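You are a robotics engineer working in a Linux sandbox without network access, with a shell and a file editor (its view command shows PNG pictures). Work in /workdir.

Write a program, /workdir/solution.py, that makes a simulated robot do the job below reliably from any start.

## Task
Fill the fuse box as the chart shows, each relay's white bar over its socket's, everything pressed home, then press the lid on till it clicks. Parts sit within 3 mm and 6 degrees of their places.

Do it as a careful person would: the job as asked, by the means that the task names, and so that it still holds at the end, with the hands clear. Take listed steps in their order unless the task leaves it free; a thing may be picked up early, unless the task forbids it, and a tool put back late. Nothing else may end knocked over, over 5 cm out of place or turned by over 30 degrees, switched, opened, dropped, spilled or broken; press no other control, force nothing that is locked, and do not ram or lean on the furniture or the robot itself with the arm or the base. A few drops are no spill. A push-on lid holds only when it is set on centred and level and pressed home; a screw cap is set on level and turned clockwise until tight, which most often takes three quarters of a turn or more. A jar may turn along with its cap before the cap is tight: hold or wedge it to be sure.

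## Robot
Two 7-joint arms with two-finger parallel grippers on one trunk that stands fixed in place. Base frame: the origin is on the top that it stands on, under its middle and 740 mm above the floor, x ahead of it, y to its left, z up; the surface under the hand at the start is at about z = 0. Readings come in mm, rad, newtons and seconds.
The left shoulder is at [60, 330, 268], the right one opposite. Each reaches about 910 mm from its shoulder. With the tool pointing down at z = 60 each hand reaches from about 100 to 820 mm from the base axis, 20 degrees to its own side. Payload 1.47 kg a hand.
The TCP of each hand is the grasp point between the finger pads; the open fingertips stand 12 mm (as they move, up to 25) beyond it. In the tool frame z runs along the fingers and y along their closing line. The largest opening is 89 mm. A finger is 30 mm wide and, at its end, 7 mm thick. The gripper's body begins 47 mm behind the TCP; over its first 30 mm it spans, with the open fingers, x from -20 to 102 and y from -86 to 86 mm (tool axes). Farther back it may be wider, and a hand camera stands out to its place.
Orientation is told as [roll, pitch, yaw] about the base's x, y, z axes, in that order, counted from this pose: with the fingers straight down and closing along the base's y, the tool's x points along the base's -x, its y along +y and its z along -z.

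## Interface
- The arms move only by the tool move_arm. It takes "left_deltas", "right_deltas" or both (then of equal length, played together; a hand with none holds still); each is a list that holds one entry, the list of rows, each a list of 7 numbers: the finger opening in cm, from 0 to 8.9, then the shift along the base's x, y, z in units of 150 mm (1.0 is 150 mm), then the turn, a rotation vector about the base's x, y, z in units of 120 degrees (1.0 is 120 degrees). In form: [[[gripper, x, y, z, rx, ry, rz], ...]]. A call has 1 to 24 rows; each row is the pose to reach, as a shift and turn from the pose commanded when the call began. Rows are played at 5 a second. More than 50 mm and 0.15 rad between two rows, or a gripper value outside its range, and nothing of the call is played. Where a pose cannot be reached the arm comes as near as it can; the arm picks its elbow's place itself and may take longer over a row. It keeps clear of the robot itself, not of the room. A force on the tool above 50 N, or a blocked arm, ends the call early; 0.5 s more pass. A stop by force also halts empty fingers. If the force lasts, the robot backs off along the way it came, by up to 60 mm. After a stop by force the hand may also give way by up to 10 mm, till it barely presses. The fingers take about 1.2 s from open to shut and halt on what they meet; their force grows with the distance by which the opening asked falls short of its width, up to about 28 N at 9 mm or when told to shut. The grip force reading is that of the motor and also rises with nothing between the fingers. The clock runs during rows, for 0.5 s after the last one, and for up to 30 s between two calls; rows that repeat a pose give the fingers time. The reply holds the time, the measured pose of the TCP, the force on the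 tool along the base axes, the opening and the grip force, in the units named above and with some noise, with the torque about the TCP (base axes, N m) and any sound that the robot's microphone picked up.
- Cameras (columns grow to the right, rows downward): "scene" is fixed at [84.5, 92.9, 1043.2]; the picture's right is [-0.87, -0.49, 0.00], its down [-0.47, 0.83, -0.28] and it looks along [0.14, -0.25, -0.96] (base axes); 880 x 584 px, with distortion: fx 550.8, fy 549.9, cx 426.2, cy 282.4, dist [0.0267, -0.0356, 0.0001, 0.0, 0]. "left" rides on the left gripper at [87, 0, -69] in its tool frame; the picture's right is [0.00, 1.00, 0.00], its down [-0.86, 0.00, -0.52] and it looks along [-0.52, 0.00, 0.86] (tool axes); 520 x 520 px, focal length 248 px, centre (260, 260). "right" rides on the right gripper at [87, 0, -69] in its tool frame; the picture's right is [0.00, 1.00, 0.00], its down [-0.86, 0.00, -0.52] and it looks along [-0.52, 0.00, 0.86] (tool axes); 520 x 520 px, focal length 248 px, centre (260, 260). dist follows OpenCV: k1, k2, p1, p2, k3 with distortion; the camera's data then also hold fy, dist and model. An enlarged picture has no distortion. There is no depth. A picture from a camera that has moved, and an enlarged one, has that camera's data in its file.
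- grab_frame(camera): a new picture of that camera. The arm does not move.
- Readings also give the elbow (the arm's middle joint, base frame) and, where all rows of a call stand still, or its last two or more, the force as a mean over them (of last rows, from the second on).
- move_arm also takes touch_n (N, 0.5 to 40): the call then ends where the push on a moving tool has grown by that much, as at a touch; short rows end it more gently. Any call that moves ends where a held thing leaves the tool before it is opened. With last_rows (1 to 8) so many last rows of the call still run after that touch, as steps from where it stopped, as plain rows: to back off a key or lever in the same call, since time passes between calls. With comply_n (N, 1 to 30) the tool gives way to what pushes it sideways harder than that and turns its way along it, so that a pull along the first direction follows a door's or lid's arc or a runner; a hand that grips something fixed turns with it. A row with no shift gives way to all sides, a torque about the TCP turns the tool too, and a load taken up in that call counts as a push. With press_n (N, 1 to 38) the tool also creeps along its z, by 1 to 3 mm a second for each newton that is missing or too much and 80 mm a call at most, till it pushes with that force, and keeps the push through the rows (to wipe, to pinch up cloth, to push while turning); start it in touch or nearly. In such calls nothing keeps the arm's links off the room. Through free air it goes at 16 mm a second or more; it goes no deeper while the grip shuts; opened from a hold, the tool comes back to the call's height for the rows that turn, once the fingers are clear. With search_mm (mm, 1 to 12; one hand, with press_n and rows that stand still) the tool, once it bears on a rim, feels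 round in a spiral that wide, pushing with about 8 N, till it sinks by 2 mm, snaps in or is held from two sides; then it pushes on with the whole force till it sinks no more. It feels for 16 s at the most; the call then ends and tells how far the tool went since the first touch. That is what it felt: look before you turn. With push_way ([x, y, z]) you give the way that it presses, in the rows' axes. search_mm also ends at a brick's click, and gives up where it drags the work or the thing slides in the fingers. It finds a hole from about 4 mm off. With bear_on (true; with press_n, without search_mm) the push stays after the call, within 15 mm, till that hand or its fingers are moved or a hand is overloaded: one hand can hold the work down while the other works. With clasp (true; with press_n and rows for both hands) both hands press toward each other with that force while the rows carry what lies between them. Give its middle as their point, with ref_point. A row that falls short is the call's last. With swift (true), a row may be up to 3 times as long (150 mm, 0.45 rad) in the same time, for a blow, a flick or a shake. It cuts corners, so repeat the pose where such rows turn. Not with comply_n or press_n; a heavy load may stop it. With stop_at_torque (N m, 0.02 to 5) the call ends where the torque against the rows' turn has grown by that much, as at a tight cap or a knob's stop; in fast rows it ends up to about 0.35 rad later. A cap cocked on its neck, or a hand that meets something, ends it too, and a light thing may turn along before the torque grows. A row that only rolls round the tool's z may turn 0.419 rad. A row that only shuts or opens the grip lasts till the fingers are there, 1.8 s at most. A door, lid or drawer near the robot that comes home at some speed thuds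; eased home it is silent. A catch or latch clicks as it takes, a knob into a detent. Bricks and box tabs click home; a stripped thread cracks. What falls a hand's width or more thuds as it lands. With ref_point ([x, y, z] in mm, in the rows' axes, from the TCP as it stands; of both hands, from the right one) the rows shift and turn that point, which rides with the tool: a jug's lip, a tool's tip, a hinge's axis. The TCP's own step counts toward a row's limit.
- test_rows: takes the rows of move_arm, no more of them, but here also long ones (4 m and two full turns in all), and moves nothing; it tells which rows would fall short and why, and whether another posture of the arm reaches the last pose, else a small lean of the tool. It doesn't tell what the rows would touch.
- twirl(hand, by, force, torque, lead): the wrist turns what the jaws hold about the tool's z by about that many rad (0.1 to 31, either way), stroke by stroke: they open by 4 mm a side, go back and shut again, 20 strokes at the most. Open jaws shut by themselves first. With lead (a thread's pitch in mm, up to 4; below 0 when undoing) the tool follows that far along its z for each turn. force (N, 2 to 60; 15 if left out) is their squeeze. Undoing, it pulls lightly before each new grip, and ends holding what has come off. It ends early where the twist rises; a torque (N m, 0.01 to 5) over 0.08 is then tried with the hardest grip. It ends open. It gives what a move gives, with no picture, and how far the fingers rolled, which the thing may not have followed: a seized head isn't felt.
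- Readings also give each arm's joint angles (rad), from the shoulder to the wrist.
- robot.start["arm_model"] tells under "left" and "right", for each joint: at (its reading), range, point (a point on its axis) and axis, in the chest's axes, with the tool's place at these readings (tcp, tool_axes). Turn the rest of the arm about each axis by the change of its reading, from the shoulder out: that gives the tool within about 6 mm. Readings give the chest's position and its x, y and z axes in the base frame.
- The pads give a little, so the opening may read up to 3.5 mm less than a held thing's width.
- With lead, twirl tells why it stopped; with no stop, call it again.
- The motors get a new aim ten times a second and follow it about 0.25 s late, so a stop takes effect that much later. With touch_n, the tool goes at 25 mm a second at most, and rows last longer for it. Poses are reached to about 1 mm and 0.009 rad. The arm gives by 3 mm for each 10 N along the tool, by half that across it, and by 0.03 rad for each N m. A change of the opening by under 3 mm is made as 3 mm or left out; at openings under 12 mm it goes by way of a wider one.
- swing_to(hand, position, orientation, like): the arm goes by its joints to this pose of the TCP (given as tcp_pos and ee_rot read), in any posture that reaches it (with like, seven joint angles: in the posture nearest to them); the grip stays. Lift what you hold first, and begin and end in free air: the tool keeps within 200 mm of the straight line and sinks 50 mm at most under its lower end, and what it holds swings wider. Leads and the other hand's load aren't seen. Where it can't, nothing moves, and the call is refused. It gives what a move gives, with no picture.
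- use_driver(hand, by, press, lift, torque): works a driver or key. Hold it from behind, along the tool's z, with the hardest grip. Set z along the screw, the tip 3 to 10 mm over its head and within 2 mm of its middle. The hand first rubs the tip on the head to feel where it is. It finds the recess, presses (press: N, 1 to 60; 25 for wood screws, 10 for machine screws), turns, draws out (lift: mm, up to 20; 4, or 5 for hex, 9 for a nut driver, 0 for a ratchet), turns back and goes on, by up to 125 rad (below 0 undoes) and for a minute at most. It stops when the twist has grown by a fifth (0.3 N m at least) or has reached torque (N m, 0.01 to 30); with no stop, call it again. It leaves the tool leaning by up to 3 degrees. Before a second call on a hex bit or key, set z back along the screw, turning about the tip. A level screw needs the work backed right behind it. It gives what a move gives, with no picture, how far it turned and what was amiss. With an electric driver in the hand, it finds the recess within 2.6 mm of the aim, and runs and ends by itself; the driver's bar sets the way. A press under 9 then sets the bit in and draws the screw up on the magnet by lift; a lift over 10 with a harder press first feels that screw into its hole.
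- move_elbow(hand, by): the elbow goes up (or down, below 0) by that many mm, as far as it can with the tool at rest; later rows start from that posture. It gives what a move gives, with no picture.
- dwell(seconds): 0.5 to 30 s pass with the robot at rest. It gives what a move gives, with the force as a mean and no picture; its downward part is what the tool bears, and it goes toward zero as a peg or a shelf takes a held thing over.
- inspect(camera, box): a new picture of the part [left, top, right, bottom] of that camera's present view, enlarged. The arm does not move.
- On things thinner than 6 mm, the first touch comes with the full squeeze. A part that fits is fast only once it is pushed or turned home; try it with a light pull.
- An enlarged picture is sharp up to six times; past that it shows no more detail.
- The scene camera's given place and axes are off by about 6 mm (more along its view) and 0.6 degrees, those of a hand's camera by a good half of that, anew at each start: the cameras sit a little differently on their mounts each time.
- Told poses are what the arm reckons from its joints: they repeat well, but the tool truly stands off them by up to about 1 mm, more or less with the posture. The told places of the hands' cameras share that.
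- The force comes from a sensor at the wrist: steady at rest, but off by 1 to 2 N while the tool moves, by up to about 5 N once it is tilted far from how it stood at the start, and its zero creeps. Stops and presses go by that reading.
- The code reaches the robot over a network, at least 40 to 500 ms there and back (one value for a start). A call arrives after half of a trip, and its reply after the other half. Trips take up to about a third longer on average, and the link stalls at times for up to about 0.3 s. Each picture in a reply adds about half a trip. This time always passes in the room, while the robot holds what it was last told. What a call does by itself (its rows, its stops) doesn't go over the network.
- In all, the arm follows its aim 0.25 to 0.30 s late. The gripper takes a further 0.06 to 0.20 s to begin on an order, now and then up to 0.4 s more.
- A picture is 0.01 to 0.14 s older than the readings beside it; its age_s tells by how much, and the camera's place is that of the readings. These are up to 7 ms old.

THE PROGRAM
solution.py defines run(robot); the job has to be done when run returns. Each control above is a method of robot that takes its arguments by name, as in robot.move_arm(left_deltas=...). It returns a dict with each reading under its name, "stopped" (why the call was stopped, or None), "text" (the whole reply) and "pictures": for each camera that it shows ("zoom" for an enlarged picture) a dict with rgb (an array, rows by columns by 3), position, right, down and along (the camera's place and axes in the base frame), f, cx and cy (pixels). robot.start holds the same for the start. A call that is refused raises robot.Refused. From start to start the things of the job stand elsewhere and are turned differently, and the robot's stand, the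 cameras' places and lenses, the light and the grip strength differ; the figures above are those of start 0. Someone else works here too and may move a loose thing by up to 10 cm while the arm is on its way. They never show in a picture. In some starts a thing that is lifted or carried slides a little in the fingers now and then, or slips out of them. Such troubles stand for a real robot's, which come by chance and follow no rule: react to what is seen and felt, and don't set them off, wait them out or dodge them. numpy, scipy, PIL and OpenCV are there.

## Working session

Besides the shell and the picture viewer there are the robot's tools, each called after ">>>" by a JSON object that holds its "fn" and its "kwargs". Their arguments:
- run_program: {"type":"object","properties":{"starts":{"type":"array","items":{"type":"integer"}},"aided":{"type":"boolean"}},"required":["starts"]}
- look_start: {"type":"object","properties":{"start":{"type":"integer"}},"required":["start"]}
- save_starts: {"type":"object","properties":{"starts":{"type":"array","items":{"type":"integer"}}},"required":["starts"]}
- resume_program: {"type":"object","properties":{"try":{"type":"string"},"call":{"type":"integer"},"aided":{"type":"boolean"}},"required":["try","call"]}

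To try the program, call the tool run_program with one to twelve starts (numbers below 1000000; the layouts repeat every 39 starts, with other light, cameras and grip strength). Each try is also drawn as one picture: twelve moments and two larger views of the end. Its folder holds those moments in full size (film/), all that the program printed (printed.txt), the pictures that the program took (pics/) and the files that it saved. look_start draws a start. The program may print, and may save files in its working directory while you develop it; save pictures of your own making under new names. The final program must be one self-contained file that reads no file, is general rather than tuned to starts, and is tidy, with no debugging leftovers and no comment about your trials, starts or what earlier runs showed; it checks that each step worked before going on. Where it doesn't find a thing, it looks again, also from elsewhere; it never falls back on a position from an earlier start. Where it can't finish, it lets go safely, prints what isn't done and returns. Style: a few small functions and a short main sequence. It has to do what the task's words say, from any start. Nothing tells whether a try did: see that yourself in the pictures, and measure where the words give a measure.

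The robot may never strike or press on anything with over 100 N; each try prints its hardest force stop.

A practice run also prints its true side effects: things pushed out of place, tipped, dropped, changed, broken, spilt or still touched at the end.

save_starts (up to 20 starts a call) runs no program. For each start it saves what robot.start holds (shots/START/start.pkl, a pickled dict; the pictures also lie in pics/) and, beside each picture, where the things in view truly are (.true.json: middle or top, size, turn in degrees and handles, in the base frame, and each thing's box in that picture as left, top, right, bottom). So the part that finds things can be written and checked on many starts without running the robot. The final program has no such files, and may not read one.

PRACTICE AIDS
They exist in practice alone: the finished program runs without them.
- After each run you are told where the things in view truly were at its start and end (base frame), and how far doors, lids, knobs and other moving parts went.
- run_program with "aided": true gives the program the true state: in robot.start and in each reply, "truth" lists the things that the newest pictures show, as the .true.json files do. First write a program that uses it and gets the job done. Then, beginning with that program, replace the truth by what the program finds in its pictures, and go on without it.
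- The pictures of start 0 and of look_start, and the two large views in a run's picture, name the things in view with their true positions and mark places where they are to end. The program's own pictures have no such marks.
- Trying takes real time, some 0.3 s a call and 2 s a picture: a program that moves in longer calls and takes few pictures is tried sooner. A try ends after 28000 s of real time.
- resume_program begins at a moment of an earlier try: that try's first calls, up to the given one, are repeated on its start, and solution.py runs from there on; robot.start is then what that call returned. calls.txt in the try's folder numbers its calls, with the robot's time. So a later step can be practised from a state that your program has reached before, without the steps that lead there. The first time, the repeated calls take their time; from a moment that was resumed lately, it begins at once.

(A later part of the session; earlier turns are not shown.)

```bash
cd /workdir; cat src/a_shapes.py src/c_arms.py
```

```text
"""Fill the fuse box as its chart shows, then press the lid on.

Lengths are in mm, poses are 4 x 4 matrices in the base frame. Every thing is
a few blocks of known size; the same blocks serve to find it in the hand
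cameras' pictures and to keep the arms clear of it.
"""
import functools
import itertools
from collections import Counter
from types import SimpleNamespace

import cv2
import numpy as np
from scipy.optimize import least_squares
from scipy.spatial.transform import Rotation

X, Y, Z = np.eye(3)


class Setback(Exception):
    """A step did not work out; the caller looks again and tries anew."""


class NoWay(Setback):
    """An arm finds no way to where it is to go; it has not been stopped."""


# ------------------------------------------------------------------ poses

def pose(at=(0, 0, 0), axes=np.eye(3)):
    result = np.eye(4)
    result[:3, :3], result[:3, 3] = axes, at
    return result


def turn(axis, degrees):
    return pose(axes=Rotation.from_rotvec(np.radians(degrees) * np.asarray(axis)).as_matrix())


def place(frame, points):
    """Points given in a frame (or in a stack of frames), in its parent frame."""
    return np.asarray(points) @ np.swapaxes(frame[..., :3, :3], -1, -2) + (
        frame[:3, 3] if frame.ndim == 2 else frame[..., None, :3, 3])


def unit(vectors):
    return vectors / (np.linalg.norm(vectors, axis=-1, keepdims=True) + 1e-9)


def offset(old, new):
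    """Shift and rotation vector that lead from one pose to another."""
    spin = Rotation.from_matrix(new[..., :3, :3] @ np.swapaxes(old[..., :3, :3], -1, -2))
    return np.concatenate([new[..., :3, 3] - old[..., :3, 3], spin.as_rotvec()], -1)


def moved(frame, step):
    """The pose after a shift and a rotation vector about its own origin."""
    step = np.asarray(step, float)
    result = np.broadcast_to(frame, np.broadcast_shapes(frame.shape, step.shape[:-1] + (4, 4))).copy()
    result[..., :3, :3] = Rotation.from_rotvec(step[..., 3:]).as_matrix() @ frame[..., :3, :3]
    result[..., :3, 3] += step[..., :3]
    return result


def raised(frame, height):
    return pose(height * Z) @ frame


def backed(tool, distance):
    return tool @ pose(-distance * Z)


inv = np.linalg.inv
DOWN = turn(Y, 180)
CAMERA = pose((86.65, 0, -69.6)) @ turn(Y, -31.14) @ turn(Z, 90)


# ----------------------------------------------------------------- shapes

def block(x, y, half_x, half_y, bottom, top):
    return (x - half_x, y - half_y, bottom), (x + half_x, y + half_y, top)


def mark(x, y, half_x, half_y, z):
    return block(x, y, half_x, half_y, z, z)


def grid(x, y, z):
    return np.array(list(itertools.product(*map(np.atleast_1d, (x, y, z)))), float)


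class Shape:
    """Blocks and flat marks on them, with points along all their edges; the first blocks may be rounded.
    The skin is points on the first block's faces, each with its patch (normal times area)."""

    def __init__(self, blocks, marks=(), spacing=4, radii=()):
        self.low, self.high = np.array(blocks, float).transpose(1, 0, 2)
        points, ways, bevels = [], [], []
        for (low, high), radius in itertools.zip_longest(np.array([*blocks, *marks], float), radii, fillvalue=0):
            for axis in np.flatnonzero(high - low > 1):
                spans = [np.unique(ends) for ends in zip(low, high)]
                count = max(1, int((high - low)[axis] / spacing))
                spans[axis] = np.linspace(low[axis], high[axis], count + 2)[1:-1]
                points.append(grid(*spans))
                ways.append(np.tile(np.eye(3)[axis], (len(points[-1]), 1)))
                bevels.append(radius * np.sign(2 * points[-1] - low - high) * (1 - ways[-1]))
        self.points, self.ways, self.bevels = map(np.vstack, (points, ways, bevels))
        self.centre, half = (self.low[0] + self.high[0]) / 2, (self.high[0] - self.low[0]) / 2
        steps = grid(*[(-1, -0.78, -0.26, 0.26, 0.78, 1)] * 3)
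        steps = steps[(np.abs(steps) == 1).sum(1) == 1]
        self.skin, self.patches = self.centre + half * steps, np.trunc(steps) * half.prod() / half / 4

    def outline(self, chosen, eye):
        """Where the chosen edge points show from an eye, given the rounding."""
        points, bevels = self.points[chosen], self.bevels[chosen]
        across = unit(np.cross(points - eye, self.ways[chosen])) * np.sign(bevels)
        grazed = np.abs(across.sum(1, keepdims=True)) > 1
        return points + bevels * (np.where(grazed, np.abs(across), 0.5 ** 0.5) - 1)

    def distance(self, points):
        """How far points lie outside the blocks, up to 100; below zero inside."""
        least, flat = np.full(points.shape[:-1], 100.0), points.reshape(-1, 3)
        near = ((self.low < flat.max(0) + 100) & (self.high > flat.min(0) - 100)).all(1)
        for low, high in zip(self.low[near], self.high[near]):
            out = np.maximum(low - points, points - high)
            least = np.minimum(least, np.linalg.norm(np.maximum(out, 0), axis=-1) + np.minimum(out.max(-1), 0))
        return least

    def hides(self, points, eye):
        ray = (eye - points)[:, None] + 1e-6
        a, b = (self.low + 0.15 - points[:, None]) / ray, (self.high - 0.15 - points[:, None]) / ray
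        enter, leave = np.minimum(a, b).max(2), np.maximum(a, b).min(2)
        return ((leave > np.maximum(enter, 0)) & (leave < 1)).any(1)


class Thing:
    def __init__(self, shape, frame, colour=None):
        self.shape, self.frame, self.colour = shape, frame, colour

    def distance(self, points):
        return self.shape.distance(place(inv(self.frame), points))

    def hides(self, points, eye):
        back = inv(self.frame)
        return self.shape.hides(place(back, points), place(back, eye))


class Balls:
    """Balls that stand for an arm's links."""

    def __init__(self, centres, radii):
        self.centres, self.radii = centres, radii

    def hides(self, points, eye):
        rays, ways = unit(points - eye), self.centres - eye
        along = rays @ ways.T
        return ((along > 0) & (along < np.linalg.norm(points - eye, axis=1)[:, None])
                & ((ways ** 2).sum(1) - along ** 2 < self.radii ** 2)).any(1)


SOCKET_TOP = 45.8
RELAY_SOCKETS = grid(35, [75, 25, -25, -75], SOCKET_TOP)
FUSE_SOCKETS = grid(-27, np.arange(81, -82, -27), SOCKET_TOP)
PINS = [(8.4, 0, 0.4, 3.15), (-8.5, 0, 3.15, 0.4), (0, 8.4, 3.15, 0.4), (0, -8.4, 3.15, 0.4)]
BLADES = [(0, 8.2, 0.4, 4.05), (0, -8.2, 0.4, 4.05)]

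RELAY = Shape([block(0, 0, 14, 14, 0, 25.1)] + [block(*pin, -11.9, 0) for pin in PINS],
              [mark(10.2, 0, 1.8, 11.25, 25.6)], 1.5, [0.8])
FUSE = Shape([block(0, 0, 3.65, 14.45, 0, 21.1), block(0, 0, 4.5, 14.55, 17.5, 21.6)]
             + [block(*blade, -12.6, 0) for blade in BLADES], [], 1.5, [0.9, 0.8])
BOX = Shape([block(0, 0, 63.2, 107.2, 0, 22), block(0, 0, 58.5, 102.5, 21, 30)]
            + [block(x, y, 16.05, 16.05, 29, z) for x, y, z in RELAY_SOCKETS]
            + [block(x, y, 17.05, 8.1, 29, z) for x, y, z in FUSE_SOCKETS],
            [mark(x + 13.65, y, 1.4, 11.05, z) for x, y, z in RELAY_SOCKETS]
            + [mark(x + a, y + b, p + 1.4, q + 1.4, z) for x, y, z in RELAY_SOCKETS for a, b, p, q in PINS]
            + [mark(x + b, y, q + 1.35, p + 1.45, z) for x, y, z in FUSE_SOCKETS for _, b, p, q in BLADES])
BOX_FITTINGS = Shape([block(0, 0, 12, 120.5, 0, 4), block(0, 0, 4, 117.5, 0, 7), block(74, -58, 12, 8.5, 3, 20)])
WIRES = Shape([block(97, -58, 11, 9.5, 0, 14)])
HOLDER = Shape([block(0, 0, 57.8, 104.7, 0, 20.2)])
LID_TOP, LID_SEAT = 58, 22
LID = Shape([block(0, 0, 62, 106, 0, LID_TOP), block(0, 0, 8, 33, LID_TOP, 78)], radii=[0, 3])

# The chart's own frame lies in its face: x up the slope, y to the left.
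CHART_SLOPE = turn(Y, -62) @ pose(150 * X)
RELAY_TILES = grid(42, [138, 46, -46, -138], 0)
FUSE_TILES = grid(-49, 52.3 * np.arange(3, -4, -1), 0)
CHART = Shape([block(0, 0, 150, 210, -4, 0)],
              [mark(-16.5, 0, 107.5, 190, 0)] + [mark(x, y, 38, 37, 0) for x, y, _ in RELAY_TILES]
              + [mark(x + 28, y, 5.5, 30, 0) for x, y, _ in RELAY_TILES]
              + [mark(x, y, 36.5, 13.5, 0) for x, y, _ in FUSE_TILES], 10)


def column(x, y, radius, bottom, top):
    """Blocks that fill an upright cylinder."""
    return [block(x, y, radius * np.cos(a), radius * np.sin(a), bottom, top) for a in (0.3, 0.62, 0.95, 1.27)]


def robot_feet(shoulders, berth, margin):
    """The camera post and the arms' bases, these with a berth around them and all with a margin."""
    blocks = column(0, 0, 51, 0, 45) + [block(0, 0, 34, 34, 0, 95), block(-19, 0, 90, 27, 94, 113),
                                        block(-15, 0, 35, 18, 113, 250), block(-75, 0, 55, 18, 250, 600)]
    for x, y, z in shoulders:
        blocks += column(x, y, 65, 0, 11) + column(x, y, 48, 0, z) + column(x, y, 48 + berth, 55, z - 40)
        blocks += [block(x - 65, y, 35, 22, 10, 55)]
    return Thing(Shape(np.array(blocks) + [[-margin], [margin]], spacing=500), np.eye(4))


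def fingertip(opening):
    """How far the fingertips stand beyond the TCP."""
    return np.sqrt(54 ** 2 - (opening / 2 - 9) ** 2) - 28.7


@functools.cache
def gripper(opening):
    """Fingers, linkage, body and camera in the tool frame."""
    tip, blocks = fingertip(opening), []
    for side in (1, -1):
        for half_x, inner, outer, bottom, top in (
                (15, 0, 6.3, tip - 40, tip), (8, 6, 12.6, tip - 40, tip - 9.5), (17, 2, 18, -50, tip - 39)):
            blocks.append(block(0, side * (opening + inner + outer) / 2, half_x, (outer - inner) / 2, bottom, top))
    blocks += [block(0, 0, 9, 51 + 0.42 * opening, -70 - 0.3 * opening, tip - 56),
               block(3, 0, 29, 50, -100, -47), block(0, 0, 38, 48, -165, -100),
               block(-44, 0, 13, 18, -121, -80), block(55, 0, 25, 5, -126, -88), block(95, 0, 19, 15, -100, -64)]
    return Shape(blocks, spacing=5)


# Where the chart may stand, as long as it has not been seen.
UNSEEN = Thing(Shape([block(700, 0, 200, 900, 0, 270)], spacing=900), np.eye(4))

# ------------------------------------------------------------------- arms

# Balls (centre in the tool frame, radius) that cover the wrist and the gripper.
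TOOL_BALLS = np.array([(0, 0, -275, 42), (0, 0, -230, 40), (0, 0, -185, 40), (0, 10, -135, 42), (0, -10, -135, 42),
                       (0, 26, -78, 33), (0, -26, -78, 33), (-42, 0, -100, 24), (95, 0, -82, 23), (55, 0, -107, 16),
                       (0, 45, -45, 18), (0, -45, -45, 18), (0, 20, -12, 17), (0, -20, -12, 17)], float)
RADII = np.r_[48, 45, 45, 45, 48, 48, 45, 40, 45, 44, 42, 42, 40, 35, 35, 40, TOOL_BALLS[:, 3]]
MARGINS = np.r_[np.full(19, 12), np.full(7, -14), np.full(4, -60)]
UPPER_ARM, FOREARM = slice(0, 5), slice(13, None)
REST = np.array([1.57, -0.3, -2.2, 1.5, -0.25, 1.45, -2.0])


class Arm:
    """Kinematics of one arm; every method takes a stack of postures."""

    def __init__(self, model, chest):
        self.zero, self.limits = np.array(model["at"]), np.array(model["range"]).T
        self.pivots, self.axes = place(chest, model["point"]), unit(np.array(model["axis"]) @ chest[:3, :3].T)
        self.zero_tool = chest @ pose(model["tcp"], Rotation.from_matrix(np.array(model["tool_axes"]).T).as_matrix())
        self.side = np.sign(self.axes[0, 2])

    def chain(self, angles):
        """The tool's pose, and a point on and the way of each joint's axis."""
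        frames, pivots, axes = np.tile(np.eye(4), (len(angles), 1, 1)), [], []
        for pivot, axis, angle in zip(self.pivots, self.axes, (angles - self.zero).T[..., None, None]):
            pivots.append(frames[:, :3, :3] @ pivot + frames[:, :3, 3])
            axes.append(frames[:, :3, :3] @ axis)
            cross = np.cross(np.eye(3), axis)
            frames[:, :3, :3] = frames[:, :3, :3] @ (np.eye(3) + np.sin(angle) * cross + (1 - np.cos(angle)) * cross @ cross)
            frames[:, :3, 3] = pivots[-1] - frames[:, :3, :3] @ pivot
        return frames @ self.zero_tool, np.stack(pivots, 1), np.stack(axes, 1)

    def solve(self, tools, angles, rounds=30):
        """Postures for the tool poses, found from the given ones, and which fit."""
        for _ in range(rounds):
            now, pivots, axes = self.chain(angles)
            miss = offset(now, tools) / [300, 300, 300, 1, 1, 1]
            gain = np.concatenate([np.cross(axes, now[:, None, :3, 3] - pivots) / 300, axes], 2)
            step = (gain @ np.linalg.solve(gain.transpose(0, 2, 1) @ gain + 0.003 * np.eye(6), miss[..., None]))[..., 0]
            step /= np.maximum(1, np.abs(step).max(1, keepdims=True) / 0.5)
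            angles = np.clip(angles + step, self.limits[0] + 0.06, self.limits[1] - 0.06)
        return angles, np.linalg.norm(miss, axis=1) < 0.004

    def balls(self, angles):
        tools, pivots, axes = self.chain(angles)
        shoulder, elbow, wrist = pivots[:, 1], pivots[:, 3], pivots[:, 4]
        upper, fore = unit(pivots[:, 2] - shoulder), axes[:, 4] * self.side
        at_shoulder, at_elbow, at_wrist = (self.side * axes[:, k] for k in (1, 3, 5))
        bend = wrist - 215 * fore
        links = [shoulder, *(shoulder + 80 * at_shoulder + d * upper for d in (0, 70, 140)), shoulder + 170 * upper,
                 shoulder + 240 * upper, elbow, elbow + 40 * at_elbow, elbow - 75 * at_elbow,
                 (elbow + bend) / 2 - 75 * at_elbow, bend - 70 * at_elbow, bend, wrist - 140 * fore,
                 wrist - 70 * fore - 35 * at_wrist, wrist - 60 * at_wrist, wrist]
        return np.concatenate([np.stack(links, 1), place(tools, TOOL_BALLS[:, :3])], 1)

    def room(self, angles, things, other, margins=0):
        """The least room to spare from the bench, the things, the arm itself and the other arm's balls."""
        balls = self.balls(angles)
        gaps = np.min([balls[..., 2]] + [thing.distance(balls.reshape(-1, 3)).reshape(len(balls), -1)
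                                         for thing in things], 0) - RADII - margins
        own = ball_gap(balls[:, FOREARM], RADII[FOREARM], balls[:, UPPER_ARM], RADII[UPPER_ARM])
        return np.min([gaps[:, 6:].min(1), own - 5, ball_gap(balls, RADII, other, RADII) - 25], 0)

    def seeds(self, tools):
        """For each tool pose, elbow-up postures with the wrist either way to solve from."""
        way = tools[:, :3, 3] - 200 * tools[:, :3, 2] - self.pivots[0]
        heading = np.arctan2(way[:, 1], way[:, 0]) * self.side
        table = np.array([(lean, -0.4, -lean, 2.2, roll, bend, twist) for lean in (-0.9, 0, 0.9)
                          for roll, bend in ((0, 1.3), (2.4, -0.8), (-2.4, -0.8)) for twist in (-1.6, 1.6)])
        return table + heading[:, None, None] * np.eye(7)[0]


def ball_gap(balls, radii, others, other_radii):
    return (np.linalg.norm(balls[:, :, None] - others[:, None], axis=3) - radii[:, None] - other_radii).min((1, 2))


class Hand:
    """One arm with its gripper and camera, moving among the things of a bench."""

    def __init__(self, bench, name):
        start = bench.reading
        self.bench, self.name = bench, name
        self.arm = Arm(start["arm_model"][name], pose(start["chest position"], np.array(start["chest axes"]).T))
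        self.side, self.mount, self.grey = np.sign(self.arm.pivots[0, 1]), np.eye(4), None
        self.asked, self.held, self.other = 89, None, None
        self.rest_tool = self.arm.chain(REST[None])[0][0]

    def read(self, what):
        return np.array(self.bench.reading[f"{self.name}_{what}"], float)

    @property
    def tool(self):
        return pose(self.read("tcp_pos"), Rotation.from_euler("xyz", self.read("ee_rot")).as_matrix()) @ DOWN

    @property
    def opening(self):
        return self.bench.reading[f"{self.name}_opening"]

    @property
    def angles(self):
        return self.read("joint angles")

    def postures(self, paths, now=None):
        """For each path of tool poses, the cost of the best posture to begin it
        with (infinite if there is none), and that posture."""
        paths, now = np.asarray(paths), self.angles if now is None else now
        seeds = np.concatenate([self.arm.seeds(paths[:, 0]), np.tile(now, (len(paths), 1, 1))], 1)
        count, things = seeds.shape[1], self.bench.large_things()
        aside = self.other.arm.balls(REST[None])
        angles, cost = seeds.reshape(-1, 7), 0
        for k in range(paths.shape[1]):
            angles, good = self.arm.solve(np.repeat(paths[:, k], count, 0), angles, 8 if k else 30)
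            first = angles if k == 0 else first
            slack = np.minimum(angles - self.arm.limits[0], self.arm.limits[1] - angles)
            room = np.full(len(angles), -99.0)
            if good.any():
                room[good] = self.arm.room(angles[good], things, aside, MARGINS)
            here = 12 * np.maximum(0.35 - slack, 0).sum(1) + np.maximum(25 - room, 0) / 6 + np.where(room > 0, 0, np.inf)
            cost = np.maximum(cost, here + np.maximum(380 - self.arm.chain(angles)[1][:, 3, 2], 0) / 30)
        cost = cost + np.abs(first - now) @ [0.4, 0.4, 0.3, 0.3, 0.4, 0.3, 0.15] + 1.5 * (first[:, 5] < 0) + 4 * (np.abs(first[:, 2]) > 1.4)
        best = cost.reshape(-1, count).argmin(1) + count * np.arange(len(paths))
        return cost[best], first[best]

    def way_room(self, postures, other, ends=2):
        """Above zero if the way through the postures is clear, or hardly tighter than at its ends (or at its start)."""
        way = np.vstack([np.linspace(a, b, 16) for a, b in zip(postures, postures[1:])])
        things, balls = self.bench.large_things(), self.other.arm.balls(other[None])
        rooms, heights = self.arm.room(way, things, balls), self.arm.chain(way)[0][:, 2, 3]
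        return min(rooms.min() - min(23, *rooms[[0, -1][:ends]]) + 3, heights.min() - min(200, *heights[[0, -1]]) + 25)

    def route(self, goal, other):
        """Postures to pass on a clear way to the goal."""
        ends = np.array([self.angles, goal])
        ways = [[]]
        for height in (230, 360, 480):
            tools = self.arm.chain(ends)[0]
            tools[:, 2, 3] = np.maximum(tools[:, 2, 3], height)
            high, across = self.arm.solve(tools, ends)[0], self.arm.solve(tools[1:], ends[:1])[0]
            ways += [[high[0]], [high[1]], list(high), [across[0], high[1]]]
        for way in ways + [[REST], [high[0], REST, high[1]]]:
            if self.way_room([ends[0], *way, goal], other) > 0:
                return way
        raise NoWay

    def swing(self, angles, tool=None, splits=3):
        """Go to a posture by the joints; in shorter swings if a long one is refused."""
        tool = self.arm.chain(angles[None])[0][0] if tool is None else tool
        turned = Rotation.from_matrix((tool @ DOWN)[:3, :3]).as_euler("xyz")
        try:
            self.bench.call("swing_to", hand=self.name, position=tool[:3, 3].tolist(), orientation=turned.tolist(),
                            like=angles.tolist())
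        except NoWay:
            if not splits:
                raise
            halfway = (self.angles + angles) / 2
            halfway[5] = np.copysign(max(abs(halfway[5]), 0.13), halfway[5])  # not with the wrist straight
            self.swing(halfway, None, splits - 1)
            self.swing(angles, tool, splits - 1)
        if not self.is_at(tool, 6):
            raise Setback(f"the {self.name} hand did not get to {tool[:3, 3].round()}")

    def travel(self, tool, goal):
        """Swing along a clear route. If there is none, edge into the open for another try and return False."""
        try:
            for angles in self.route(goal, self.other.angles):
                self.swing(angles)
            self.swing(goal, tool)
        except NoWay:
            away = eased(self.tool, 60)
            if self.way_room([self.angles, self.arm.solve(away[None], self.angles[None])[0][0]], self.other.angles, 1) > 0:
                self.glide((away, 30))
            return False
        return True

    def go(self, *path, alone=False):
        """Bring the tool to the path's first pose, in a posture from which the rest can follow.
        The other arm makes way first, unless this one is to go alone."""
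        for ease in (0, 70, 140):
            entry = eased(path[0], ease)
            cost, goal = self.postures([[entry, *path]])
            if np.isinf(cost[0]):
                continue
            if not alone:
                self.other.retire()
            if self.travel(entry, goal[0]):
                return self.glide((path[0], 35)) if ease else None
        raise NoWay(f"the {self.name} arm finds no way to {path[-1][:3, 3].round()}")

    def retire(self):
        if np.abs(self.angles - REST).max() > 0.2 and not any(self.travel(self.rest_tool, REST) for _ in range(4)):
            raise NoWay(f"the {self.name} arm can't make way")

    def is_at(self, tool, within):
        miss = offset(self.tool, tool)
        return np.linalg.norm(miss[:3]) < within and np.linalg.norm(miss[3:]) < 0.06

    def rows(self, *legs):
        """Shifts and turns from here through the legs, each a tool pose and the longest step toward it."""
        rows, last = [], self.tool
        for tool, pace in legs:
            step = offset(last, tool)
            count = int(max(np.linalg.norm(step[:3]) / pace, np.linalg.norm(step[3:]) / 0.12)) + 1
            rows += list(moved(last, np.outer(np.arange(1, count + 1) / count, step)))
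            last = tool
        return moved(np.eye(4), offset(self.tool, np.array(rows)))

    def deltas(self, steps):
        return {f"{self.name}_deltas": [[[self.asked / 10, *(step[:3] / 150).tolist(), *np.degrees(step[3:] / 120).tolist()]
                                         for step in steps]]}

    def can_glide(self, *tools):
        steps = offset(self.tool, np.array(tools))
        return "fall short" not in self.bench.ask("test_rows", **self.deltas(steps))["text"]

    def glide(self, *legs, **stops):
        """Move along straight lines, in as many calls as the rows need."""
        rows, start = self.rows(*legs), np.eye(4)
        for first in range(0, len(rows), 24):
            self.bench.call("move_arm", **self.deltas(offset(start, rows[first:first + 24])), **stops)
            start = rows[min(first + 24, len(rows)) - 1]
            if self.bench.reading["stopped"]:
                break

    def press(self, force, **options):
        """Push down. Unless told otherwise the tool gives way sideways, so that the push is straight."""
        self.bench.call("move_arm", **self.deltas(np.zeros((8, 6))), press_n=force, push_way=[0, 0, -1],
                        **options or {"comply_n": 1.5})

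    def grip(self, opening):
        self.asked = float(np.clip(opening, 0, 89))
        self.bench.call("move_arm", **self.deltas(np.zeros((1, 6))))
        return self.opening

    def pinch(self, width):
        """Shut step by step till the fingers hold something lightly."""
        for opening in np.arange(width - 4, 18, -3.5):
            if self.grip(opening) > opening + 2.5:
                break
        return self.opening

    def take(self, thing, level):
        """Note a thing as held, and a tool pose in which it can be put down."""
        self.held, self.level = Thing(thing.shape, inv(self.tool) @ thing.frame, thing.colour), level

    @property
    def load(self):
        return Thing(self.held.shape, self.tool @ self.held.frame, self.held.colour)

    def let_go(self, opening):
        self.held = None
        self.grip(opening)

    def look(self, point=None, span=70):
        """A picture of the whole view, or of so many mm around a point; None if that is out of view."""
        if point is None:
            picture = self.bench.ask("grab_frame", camera=self.name)["pictures"][self.name]
        else:
            local = place(inv(self.tool @ CAMERA @ self.mount), point)
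            focal = self.bench.focal
            middle, half = 260 + focal * local[:2] / max(local[2], 1), int(np.clip(focal * span / 2 / max(local[2], 1), 44, 260))
            if np.abs(middle - 260).max() > 255:
                return None
            corner = np.clip(middle - half, 0, 520 - 2 * half).astype(int).tolist()
            picture = self.bench.ask("inspect", camera=self.name,
                                     box=corner + [c + 2 * half for c in corner])["pictures"]["zoom"]
        view = View(picture, self, [Thing(gripper(round(self.other.opening)), self.other.tool), self.bench.seen_feet]
                    + [Balls(hand.arm.balls(hand.angles[None])[0, :21], RADII[:21] + 5) for hand in (self.other,)]
                    + [Balls(self.arm.balls(self.angles[None])[0, :13], RADII[:13] + 5)])
        view.covers.append(Thing(gripper(round(self.opening)), view.told @ inv(CAMERA)))
        return view


def eased(tool, distance):
    """The tool, shifted toward the open space over the middle of the bench."""
    way = np.array([380, tool[1, 3], max(340, tool[2, 3] + 30)]) - tool[:3, 3]
    return pose(unit(way) * min(distance, np.linalg.norm(way))) @ tool


def sighting(point, distance, heading, slant):
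    """The tool pose whose camera sees a point from a distance, slanted from straight down toward a heading."""
    tool = turn(Z, heading) @ turn(Y, 31.14 - slant) @ DOWN
    return pose(point - distance * (tool @ CAMERA)[:3, 2] - (tool @ CAMERA)[:3, 3]) @ tool
```

```bash
cd /workdir; cat src/d_bench.py src/e_plan.py
```

```text
# -------------------------------------------------------------- the bench

class Bench:
    """The robot's hands, and what they know of the things before them."""

    def __init__(self, robot):
        self.robot, self.reading = robot, robot.start
        self.focal = robot.start["pictures"]["left"]["f"]
        self.hands = left, right = [Hand(self, name) for name in ("left", "right")]
        left.other, right.other = right, left
        shoulders = [hand.arm.pivots[0] for hand in self.hands]
        self.feet, self.seen_feet = robot_feet(shoulders, 30, 0), robot_feet(shoulders, 0, 3)
        self.box = self.holder = self.lid = self.chart = None
        self.empty, self.seated, self.loose = [], [], []
        self.failed_grasps, self.mirages, self.last_place, self.clicked = [], [], None, False

    def ask(self, control, **arguments):
        try:
            return getattr(self.robot, control)(**arguments)
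        except self.robot.Refused as refusal:
            raise NoWay(f"{control} was refused: {refusal}") from None

    def call(self, control, **arguments):
        """Move, and check that nothing stopped the arm unasked and that the hands still hold what they held."""
        self.reading = self.ask(control, **arguments)
        self.clicked |= any(sound in self.reading["text"].partition("heard")[2] for sound in ("snap", "click"))
        for hand in self.hands:
            if hand.held and hand.opening < hand.asked + 1.5:
                lost, self.last_place, hand.held = hand.held, hand.tool[:3, 3], None
                raise Setback(f"{title(lost)} slipped from the {hand.name} hand")
        if self.reading["stopped"] and not {"touch_n", "press_n"} & set(arguments):
            raise Setback(self.reading["stopped"])

    def large_things(self):
        return [thing for thing in (self.feet, self.box, self.holder, self.lid, self.chart or UNSEEN) if thing]

    def supports(self):
        return [self.box, self.holder, Thing(BOX_FITTINGS, self.box.frame), *self.seated]

    def obstacles(self, but=None):
        return [*self.supports(), Thing(WIRES, self.box.frame), self.feet, self.lid, self.chart,
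                *(part for part in self.loose if part is not but)]

    def labels(self, view):
        fittings = [Thing(shape, self.box.frame) for shape in (BOX_FITTINGS, WIRES)]
        return tints(view, self.holder, [self.box, *fittings, self.lid, self.chart, *self.seated])

    def doubts(self, tool):
        """A cost for each grasp like this one that has failed."""
        return 15 * sum(np.linalg.norm(offset(tool, failed) * [1, 1, 1, 40, 40, 40]) < 12 for failed in self.failed_grasps)

    def distrust(self, part):
        """Forget a part, and pass over its place in the next survey."""
        self.loose = [other for other in self.loose if other is not part]
        self.mirages.append((part.colour, middle(part)))

    def missing(self):
        """How many parts of each shape and colour the empty sockets need beyond the known ones."""
        return Counter((s.shape, s.colour) for s in self.empty) - Counter((p.shape, p.colour) for p in self.loose)


def glance(hands, point, distance, headings, slant):
    """Bring the handiest camera to where it sees a point; returns its hand, or None."""
    tools = [sighting(np.array(point, float), distance, heading, slant) for heading in headings]
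    options = [(cost, hand, tool) for hand in hands
               for cost, tool in zip(hand.postures([[tool] for tool in tools])[0], tools) if cost < np.inf]
    for _, hand, tool in sorted(options, key=lambda option: option[0])[:3]:
        try:
            hand.go(tool)
            return hand
        except Setback as setback:
            print("Trying another view:", setback)
    return None


def find_large_things(bench):
    """Look over the bench for the box, the parts holder and the lid."""
    views = []
    for x, y, heading in ((350, 260, 0), (300, 120, 30), (250, 400, -30)):
        for hand in sorted(bench.hands, key=lambda hand: hand.side * hand.tool[1, 3]):
            if glance([hand], (x, y * hand.side, 0), 480, [heading * hand.side], 15):
                views.append(hand.look())
                hand.grey = np.median(views[-1].rgb[views[-1].bench_mask()], 0) if hand.grey is None else hand.grey
        bench.box = bench.box or locate(BOX, views)
        bench.holder = bench.holder or bench.box and locate(HOLDER, views, [bench.box])
        bench.lid = bench.lid or bench.holder and locate(LID, views, [bench.box, bench.holder])
        if bench.lid and all(hand.grey is not None for hand in bench.hands):
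            return
    raise Setback("the box, the holder or the lid is not to be seen")


def tile_colour(view, tile):
    points = place(tile, grid(np.linspace(-28, 16, 8), np.linspace(-8, 8, 5), 0))
    return colour_at(view, tints(view), points) or (
        "white" if np.median(view.sample(view.rgb, points[None])) > view.hand.grey.mean() else "black")


def read_chart(bench):
    """Find the chart and note the colour that each socket is to take."""
    for shift in (0, 200, -200, 400, -400):
        hand = glance(bench.hands, (600, bench.box.frame[1, 3] / 2 + 50 + shift, 100), 500, [0], 50)
        view = hand and hand.look()
        chart = view and locate(CHART, [view], [bench.box])
        if chart and view.shows(place(chart.frame, np.vstack([RELAY_TILES, FUSE_TILES]))).all():
            view = hand.look(chart.frame[:3, 3], 460)
            fit(chart, [view], (4, 3, 2), FREE)
            slots = [Thing(shape, pose(socket) @ turn(Z, yaw), tile_colour(view, chart.frame @ pose(tile)))
                     for shape, sockets, tiles, yaw in ((RELAY, RELAY_SOCKETS, RELAY_TILES, 0), (FUSE, FUSE_SOCKETS, FUSE_TILES, 90))
                     for socket, tile in zip(sockets, tiles)]
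            bench.chart = chart
            return slots
    raise Setback("the chart is not to be seen")


def calibrate_hand(bench, hand):
    """Learn how a hand's camera sits, and with that the box's exact place."""
    centre, views = place(bench.box.frame, 35 * Z), []
    for heading in (90, -90, 0, 45, -45, 180):
        if len(views) < 3 and glance([hand], centre, 240, [heading], 31):
            views.append(hand.look(centre, 230))
    bench.box.frame = calibrate(hand, bench.box, views)
    return hand.look()


def get_bearings(bench):
    for hand in bench.hands:
        hand.glide((eased(hand.tool, 100), 35))
    find_large_things(bench)
    slots = read_chart(bench)
    views = [calibrate_hand(bench, hand) for hand in bench.hands]
    fit(bench.holder, views, (8, 5, 3, 2), others=[bench.box])
    bench.empty = [Thing(slot.shape, bench.box.frame @ slot.frame, slot.colour) for slot in slots]


# ------------------------------------------------------------- the survey

def examine(bench, hand, spot, colour, shapes, strict=False):
    """Look closely at a spot; returns the part that lies there, or None."""
    view = hand.look(spot, 100)
    if view is None:
        return None
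    labels = bench.labels(view)
    spots = [(found, surface(view, pixel, bench.supports())) for found, pixel in blotches(view, labels)]
    spots = [(np.linalg.norm(at - spot) + 40 * (found != colour), found, at) for found, at in spots
             if np.linalg.norm(at - spot) < 30 and (found == colour or colour == "white" and found in HUES)]
    _, colour, spot = min(spots, key=lambda entry: entry[0], default=(0, colour, spot))
    part = recognise(view, labels, colour, shapes, spot, bench.supports(), [bench.lid, bench.chart])
    if part.merit < 35 + 40 * strict or part.clarity < 0.52 + 0.1 * strict:
        return None
    part.colour = colour_at(view, labels, view.faces(part, bench.supports())[0]) or colour
    return part


def spot_parts(bench, hand, strict):
    """Add the missing parts that a hand's camera sees to the loose ones."""
    view, tried = hand.look(), []
    for colour, pixel in blotches(view, bench.labels(view)):
        shapes = [shape for shape, wanted in bench.missing() if wanted == colour or colour == "white" and shape is FUSE]
        spot = surface(view, pixel, bench.supports())
        ray = spot + np.outer(np.arange(-20, 50, 2), unit(view.eye[:3, 3] - spot))
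        known = [part for part in bench.loose if part.distance(ray).min() < 4]
        if (not shapes or len(tried) > 20 or any(part.colour == colour or colour not in HUES for part in known)
                or not -45 < spot[0] < 620 or np.linalg.norm(spot - view.ahead) > 420
                or any(np.linalg.norm(spot - other) < 20 and colour == was for was, other in tried + bench.mirages)):
            continue
        tried.append((colour, spot))
        shapes += [slot.shape for slot in bench.empty if slot.colour == colour]
        part = examine(bench, hand, spot, colour, set(shapes), strict)
        if part:
            bench.loose = [other for other in bench.loose if np.linalg.norm(middle(other) - middle(part)) > 12] + [part]


def survey(bench):
    """Look from one place after another till no part is missing."""
    y = bench.holder.frame[1, 3] - 30
    vantages = [((330, y - 200, 0), 460, [0], 15), ((330, y + 200, 0), 460, [0], 15),
                ((130, y, 0), 380, [90, -90, 180], 25), ((300, y - 100, 0), 360, [90, 135], 15),
                ((300, y + 100, 0), 360, [-90, -135], 15), ((200, y + 300, 0), 400, [90, 45], 30),
                ((200, y - 300, 0), 400, [-90, -45], 30), ((430, y, 0), 400, [0, 45, -45], 20),
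                ((100, y + 150, 0), 330, [180, 135, -135], 30), ((100, y - 150, 0), 330, [180, 135, -135], 30)]
    if bench.last_place is not None:
        vantages = [(bench.last_place * (1, 1, 0), 340, range(0, 360, 45), 15)] + vantages
    for count, vantage in enumerate(vantages):
        hand = bench.missing() and glance(bench.hands, *vantage)
        if hand:
            spot_parts(bench, hand, strict=count < 5)
    if bench.missing():
        bench.mirages = []


# -------------------------------------------------------- choosing a grasp

TIP = fingertip(29)
# Heights on a part's body: up to where the first hand's pads reach, and down to where the second's.
FOOT_GRIP, HEAD_GRIP = 8, 10.5
# How far the tool stands back to look at what it will grip, and how high it is when the arm swings.
STAND_OFF, TRAVEL_HEIGHT = 65, 160


def grasp(approach, closing, point):
    """The tool's pose with the middle of its fingertips at a point."""
    return backed(pose(point, np.array([np.cross(closing, approach), closing, approach]).T), TIP)


def sides(shape):
    return [Y, -Y] if shape is FUSE else [Y, -Y, X, -X]


def head_grasps(part, depth=8):
    """Grasps from which a part can be plugged in."""
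    return [part.frame @ grasp(-Z, side, depth * Z) for side in sides(part.shape)]


def foot_grasps(part):
    """Grasps that leave a part's head free for the other hand."""
    depth = min(part.shape.high[0, 0], 6)
    return [part.frame @ tool for side in sides(part.shape) for tool in [grasp(Z, side, FOOT_GRIP * Z)] + [
        grasp(way, side, depth * way + (FOOT_GRIP - 15) * Z) for way in (np.cross(side, Z), np.cross(Z, side))]]


def rough_grasps(part):
    """Grasps of any turn, lean and depth, good enough to take a part to a better place."""
    points, tools = place(part.frame, part.shape.points), []
    side = part.frame[:3, np.abs(part.frame[2, :2]).argmin()]
    for yaw, lean, slide, depth in itertools.product(
            np.degrees(np.arctan2(side[1], side[0])) + np.arange(0, 360, 15), (0, 15, -15, 30, -30),
            (0, 4, -4, 8, -8, 13, -13), (4, -0.5 if part.shape is FUSE else -4)):
        tool = pose(middle(part)) @ turn(Z, yaw) @ turn(Y, lean) @ DOWN @ pose((slide, 0, depth - TIP))
        across = points @ tool[:3, 1]
        tools.append(pose(((across.max() + across.min()) / 2 - tool[:3, 3] @ tool[:3, 1]) * tool[:3, 1]) @ tool)
    return tools


def off_bench(tool, gap=0.7):
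    """The tool, raised as far as it must be to keep its fingertips off the bench."""
    return raised(tool, max(0, gap - place(tool, grid([-15, 15], [-22, 22], TIP))[:, 2].min()))


def way_down(tool):
    """The poses by which the tool comes to a grasp."""
    near = backed(tool, STAND_OFF)
    return [raised(near, max(0, TRAVEL_HEIGHT - near[2, 3])), near, tool]


def clearance(tool, openings, things):
    """The least room between the things and the gripper, on its way in and as it shuts."""
    points = np.vstack([place(backed(tool, back), gripper(openings[0]).points) for back in (0, 25)]
                       + [place(tool, gripper(openings[1]).points)])
    return min([thing.distance(points).min() for thing in things] + [points[:, 2].min() + 5])


def rate_grasp(bench, part, tool, kind):
    """A plan for a grasp, with a cost for its risks. Its bite is how far the pads reach past what they touch first."""
    tool = off_bench(tool, -0.2 if kind == "shift" else 0.7)
    local = place(inv(tool) @ part.frame, np.vstack([part.shape.points, part.shape.skin]))
    depths, across = np.minimum(15 - np.abs(local[:, 0]), TIP - local[:, 2]), local[:, 1]
    width, covered = np.ptp(across), np.mean(depths[len(part.shape.points):] > 0)
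    bite = min(depths[side * across > (side * across).max() - 1.2].max() for side in (1, -1))
    plan = SimpleNamespace(part=part, tool=tool, kind=kind, width=width, cost=np.inf)
    if tool[2, 2] < -0.55 and covered > 0.2 and bite > 1.5:
        plan.cost = bench.doubts(tool) + 12 * (1 + tool[2, 2]) + 1.5 * max(0, 5 - bite)
        plan.cost += {"plug": 0, "pass": 2, "shift": 14 + 8 * (1 - covered) + (width - 28) / 2.5}[kind]
    return plan


def add_room(bench, plan):
    """Choose how wide the fingers open, and add to the cost as far as they are hemmed in."""
    things = bench.obstacles(but=plan.part)
    risks = []
    for play in (6.5, 4.5, 3):
        room = clearance(plan.tool, (round(plan.width + 2 * play), round(plan.width)), things)
        risks.append((max(0, 4 - room) ** 2 + 0.35 * (6.5 - play) ** 2 if room > -1.5 else np.inf, round(plan.width + 2 * play)))
        if not -5 < room < 4:
            break
    plan.cost, plan.opening = plan.cost + min(risks)[0], min(risks)[1]


def seats(bench, held):
    """Each empty socket for a held part, with a tool pose that seats the part in it."""
    return [(slot, slot.frame @ turn(Z, yaw) @ inv(held.frame)) for slot in bench.empty
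            for yaw in ((0, 180) if held.shape is FUSE else (0,)) if (slot.shape, slot.colour) == (held.shape, held.colour)]


def add_hand(bench, plan):
    """Choose the arm that reaches a grasp best, and the socket too if it is to plug the part in."""
    costs = [hand.postures([way_down(plan.tool)])[0][0] for hand in bench.hands]
    if plan.kind == "plug":
        held = Thing(plan.part.shape, inv(plan.tool) @ plan.part.frame, plan.part.colour)
        ways = [way_down(tool) for _, tool in seats(bench, held)]
        costs = [cost + hand.postures(ways)[0].min() / 2 if ways else np.inf for cost, hand in zip(costs, bench.hands)]
    plan.cost, plan.hand = plan.cost + min(costs), bench.hands[np.argmin(costs)]


def is_near(tool, other):
    step = offset(tool, other)
    return np.linalg.norm(step[:3]) < 20 and np.linalg.norm(step[3:]) < 0.3


def best_plan(bench, parts, old=None, loyalty=0):
    """The least risky way to take up one of the parts; loyalty is the cost of straying from an old plan.
    Plans are worked out only as far as they stay in the lead."""
    best = SimpleNamespace(cost=np.inf)
    for kind, grasps in (("plug", head_grasps), ("pass", foot_grasps), ("shift", rough_grasps)):
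        if kind == "shift" and best.cost < 20:
            break
        plans = [rate_grasp(bench, part, tool, kind) for part in parts for tool in grasps(part)]
        for plan in plans:
            plan.cost += loyalty * bool(old and not is_near(old.tool, plan.tool))
        for plan in sorted(plans, key=lambda plan: plan.cost):
            for refine in (add_room, add_hand):
                if plan.cost >= best.cost - 1.5:
                    break
                refine(bench, plan)
            else:
                best = plan if plan.cost < best.cost else best
    if np.isinf(best.cost):
        raise Setback("there is no way to grip " + " or ".join(map(title, parts)))
    return best


def title(part):
    return {FUSE: f"the {part.colour} fuse", RELAY: f"the {part.colour} relay", LID: "the lid"}[part.shape]
```

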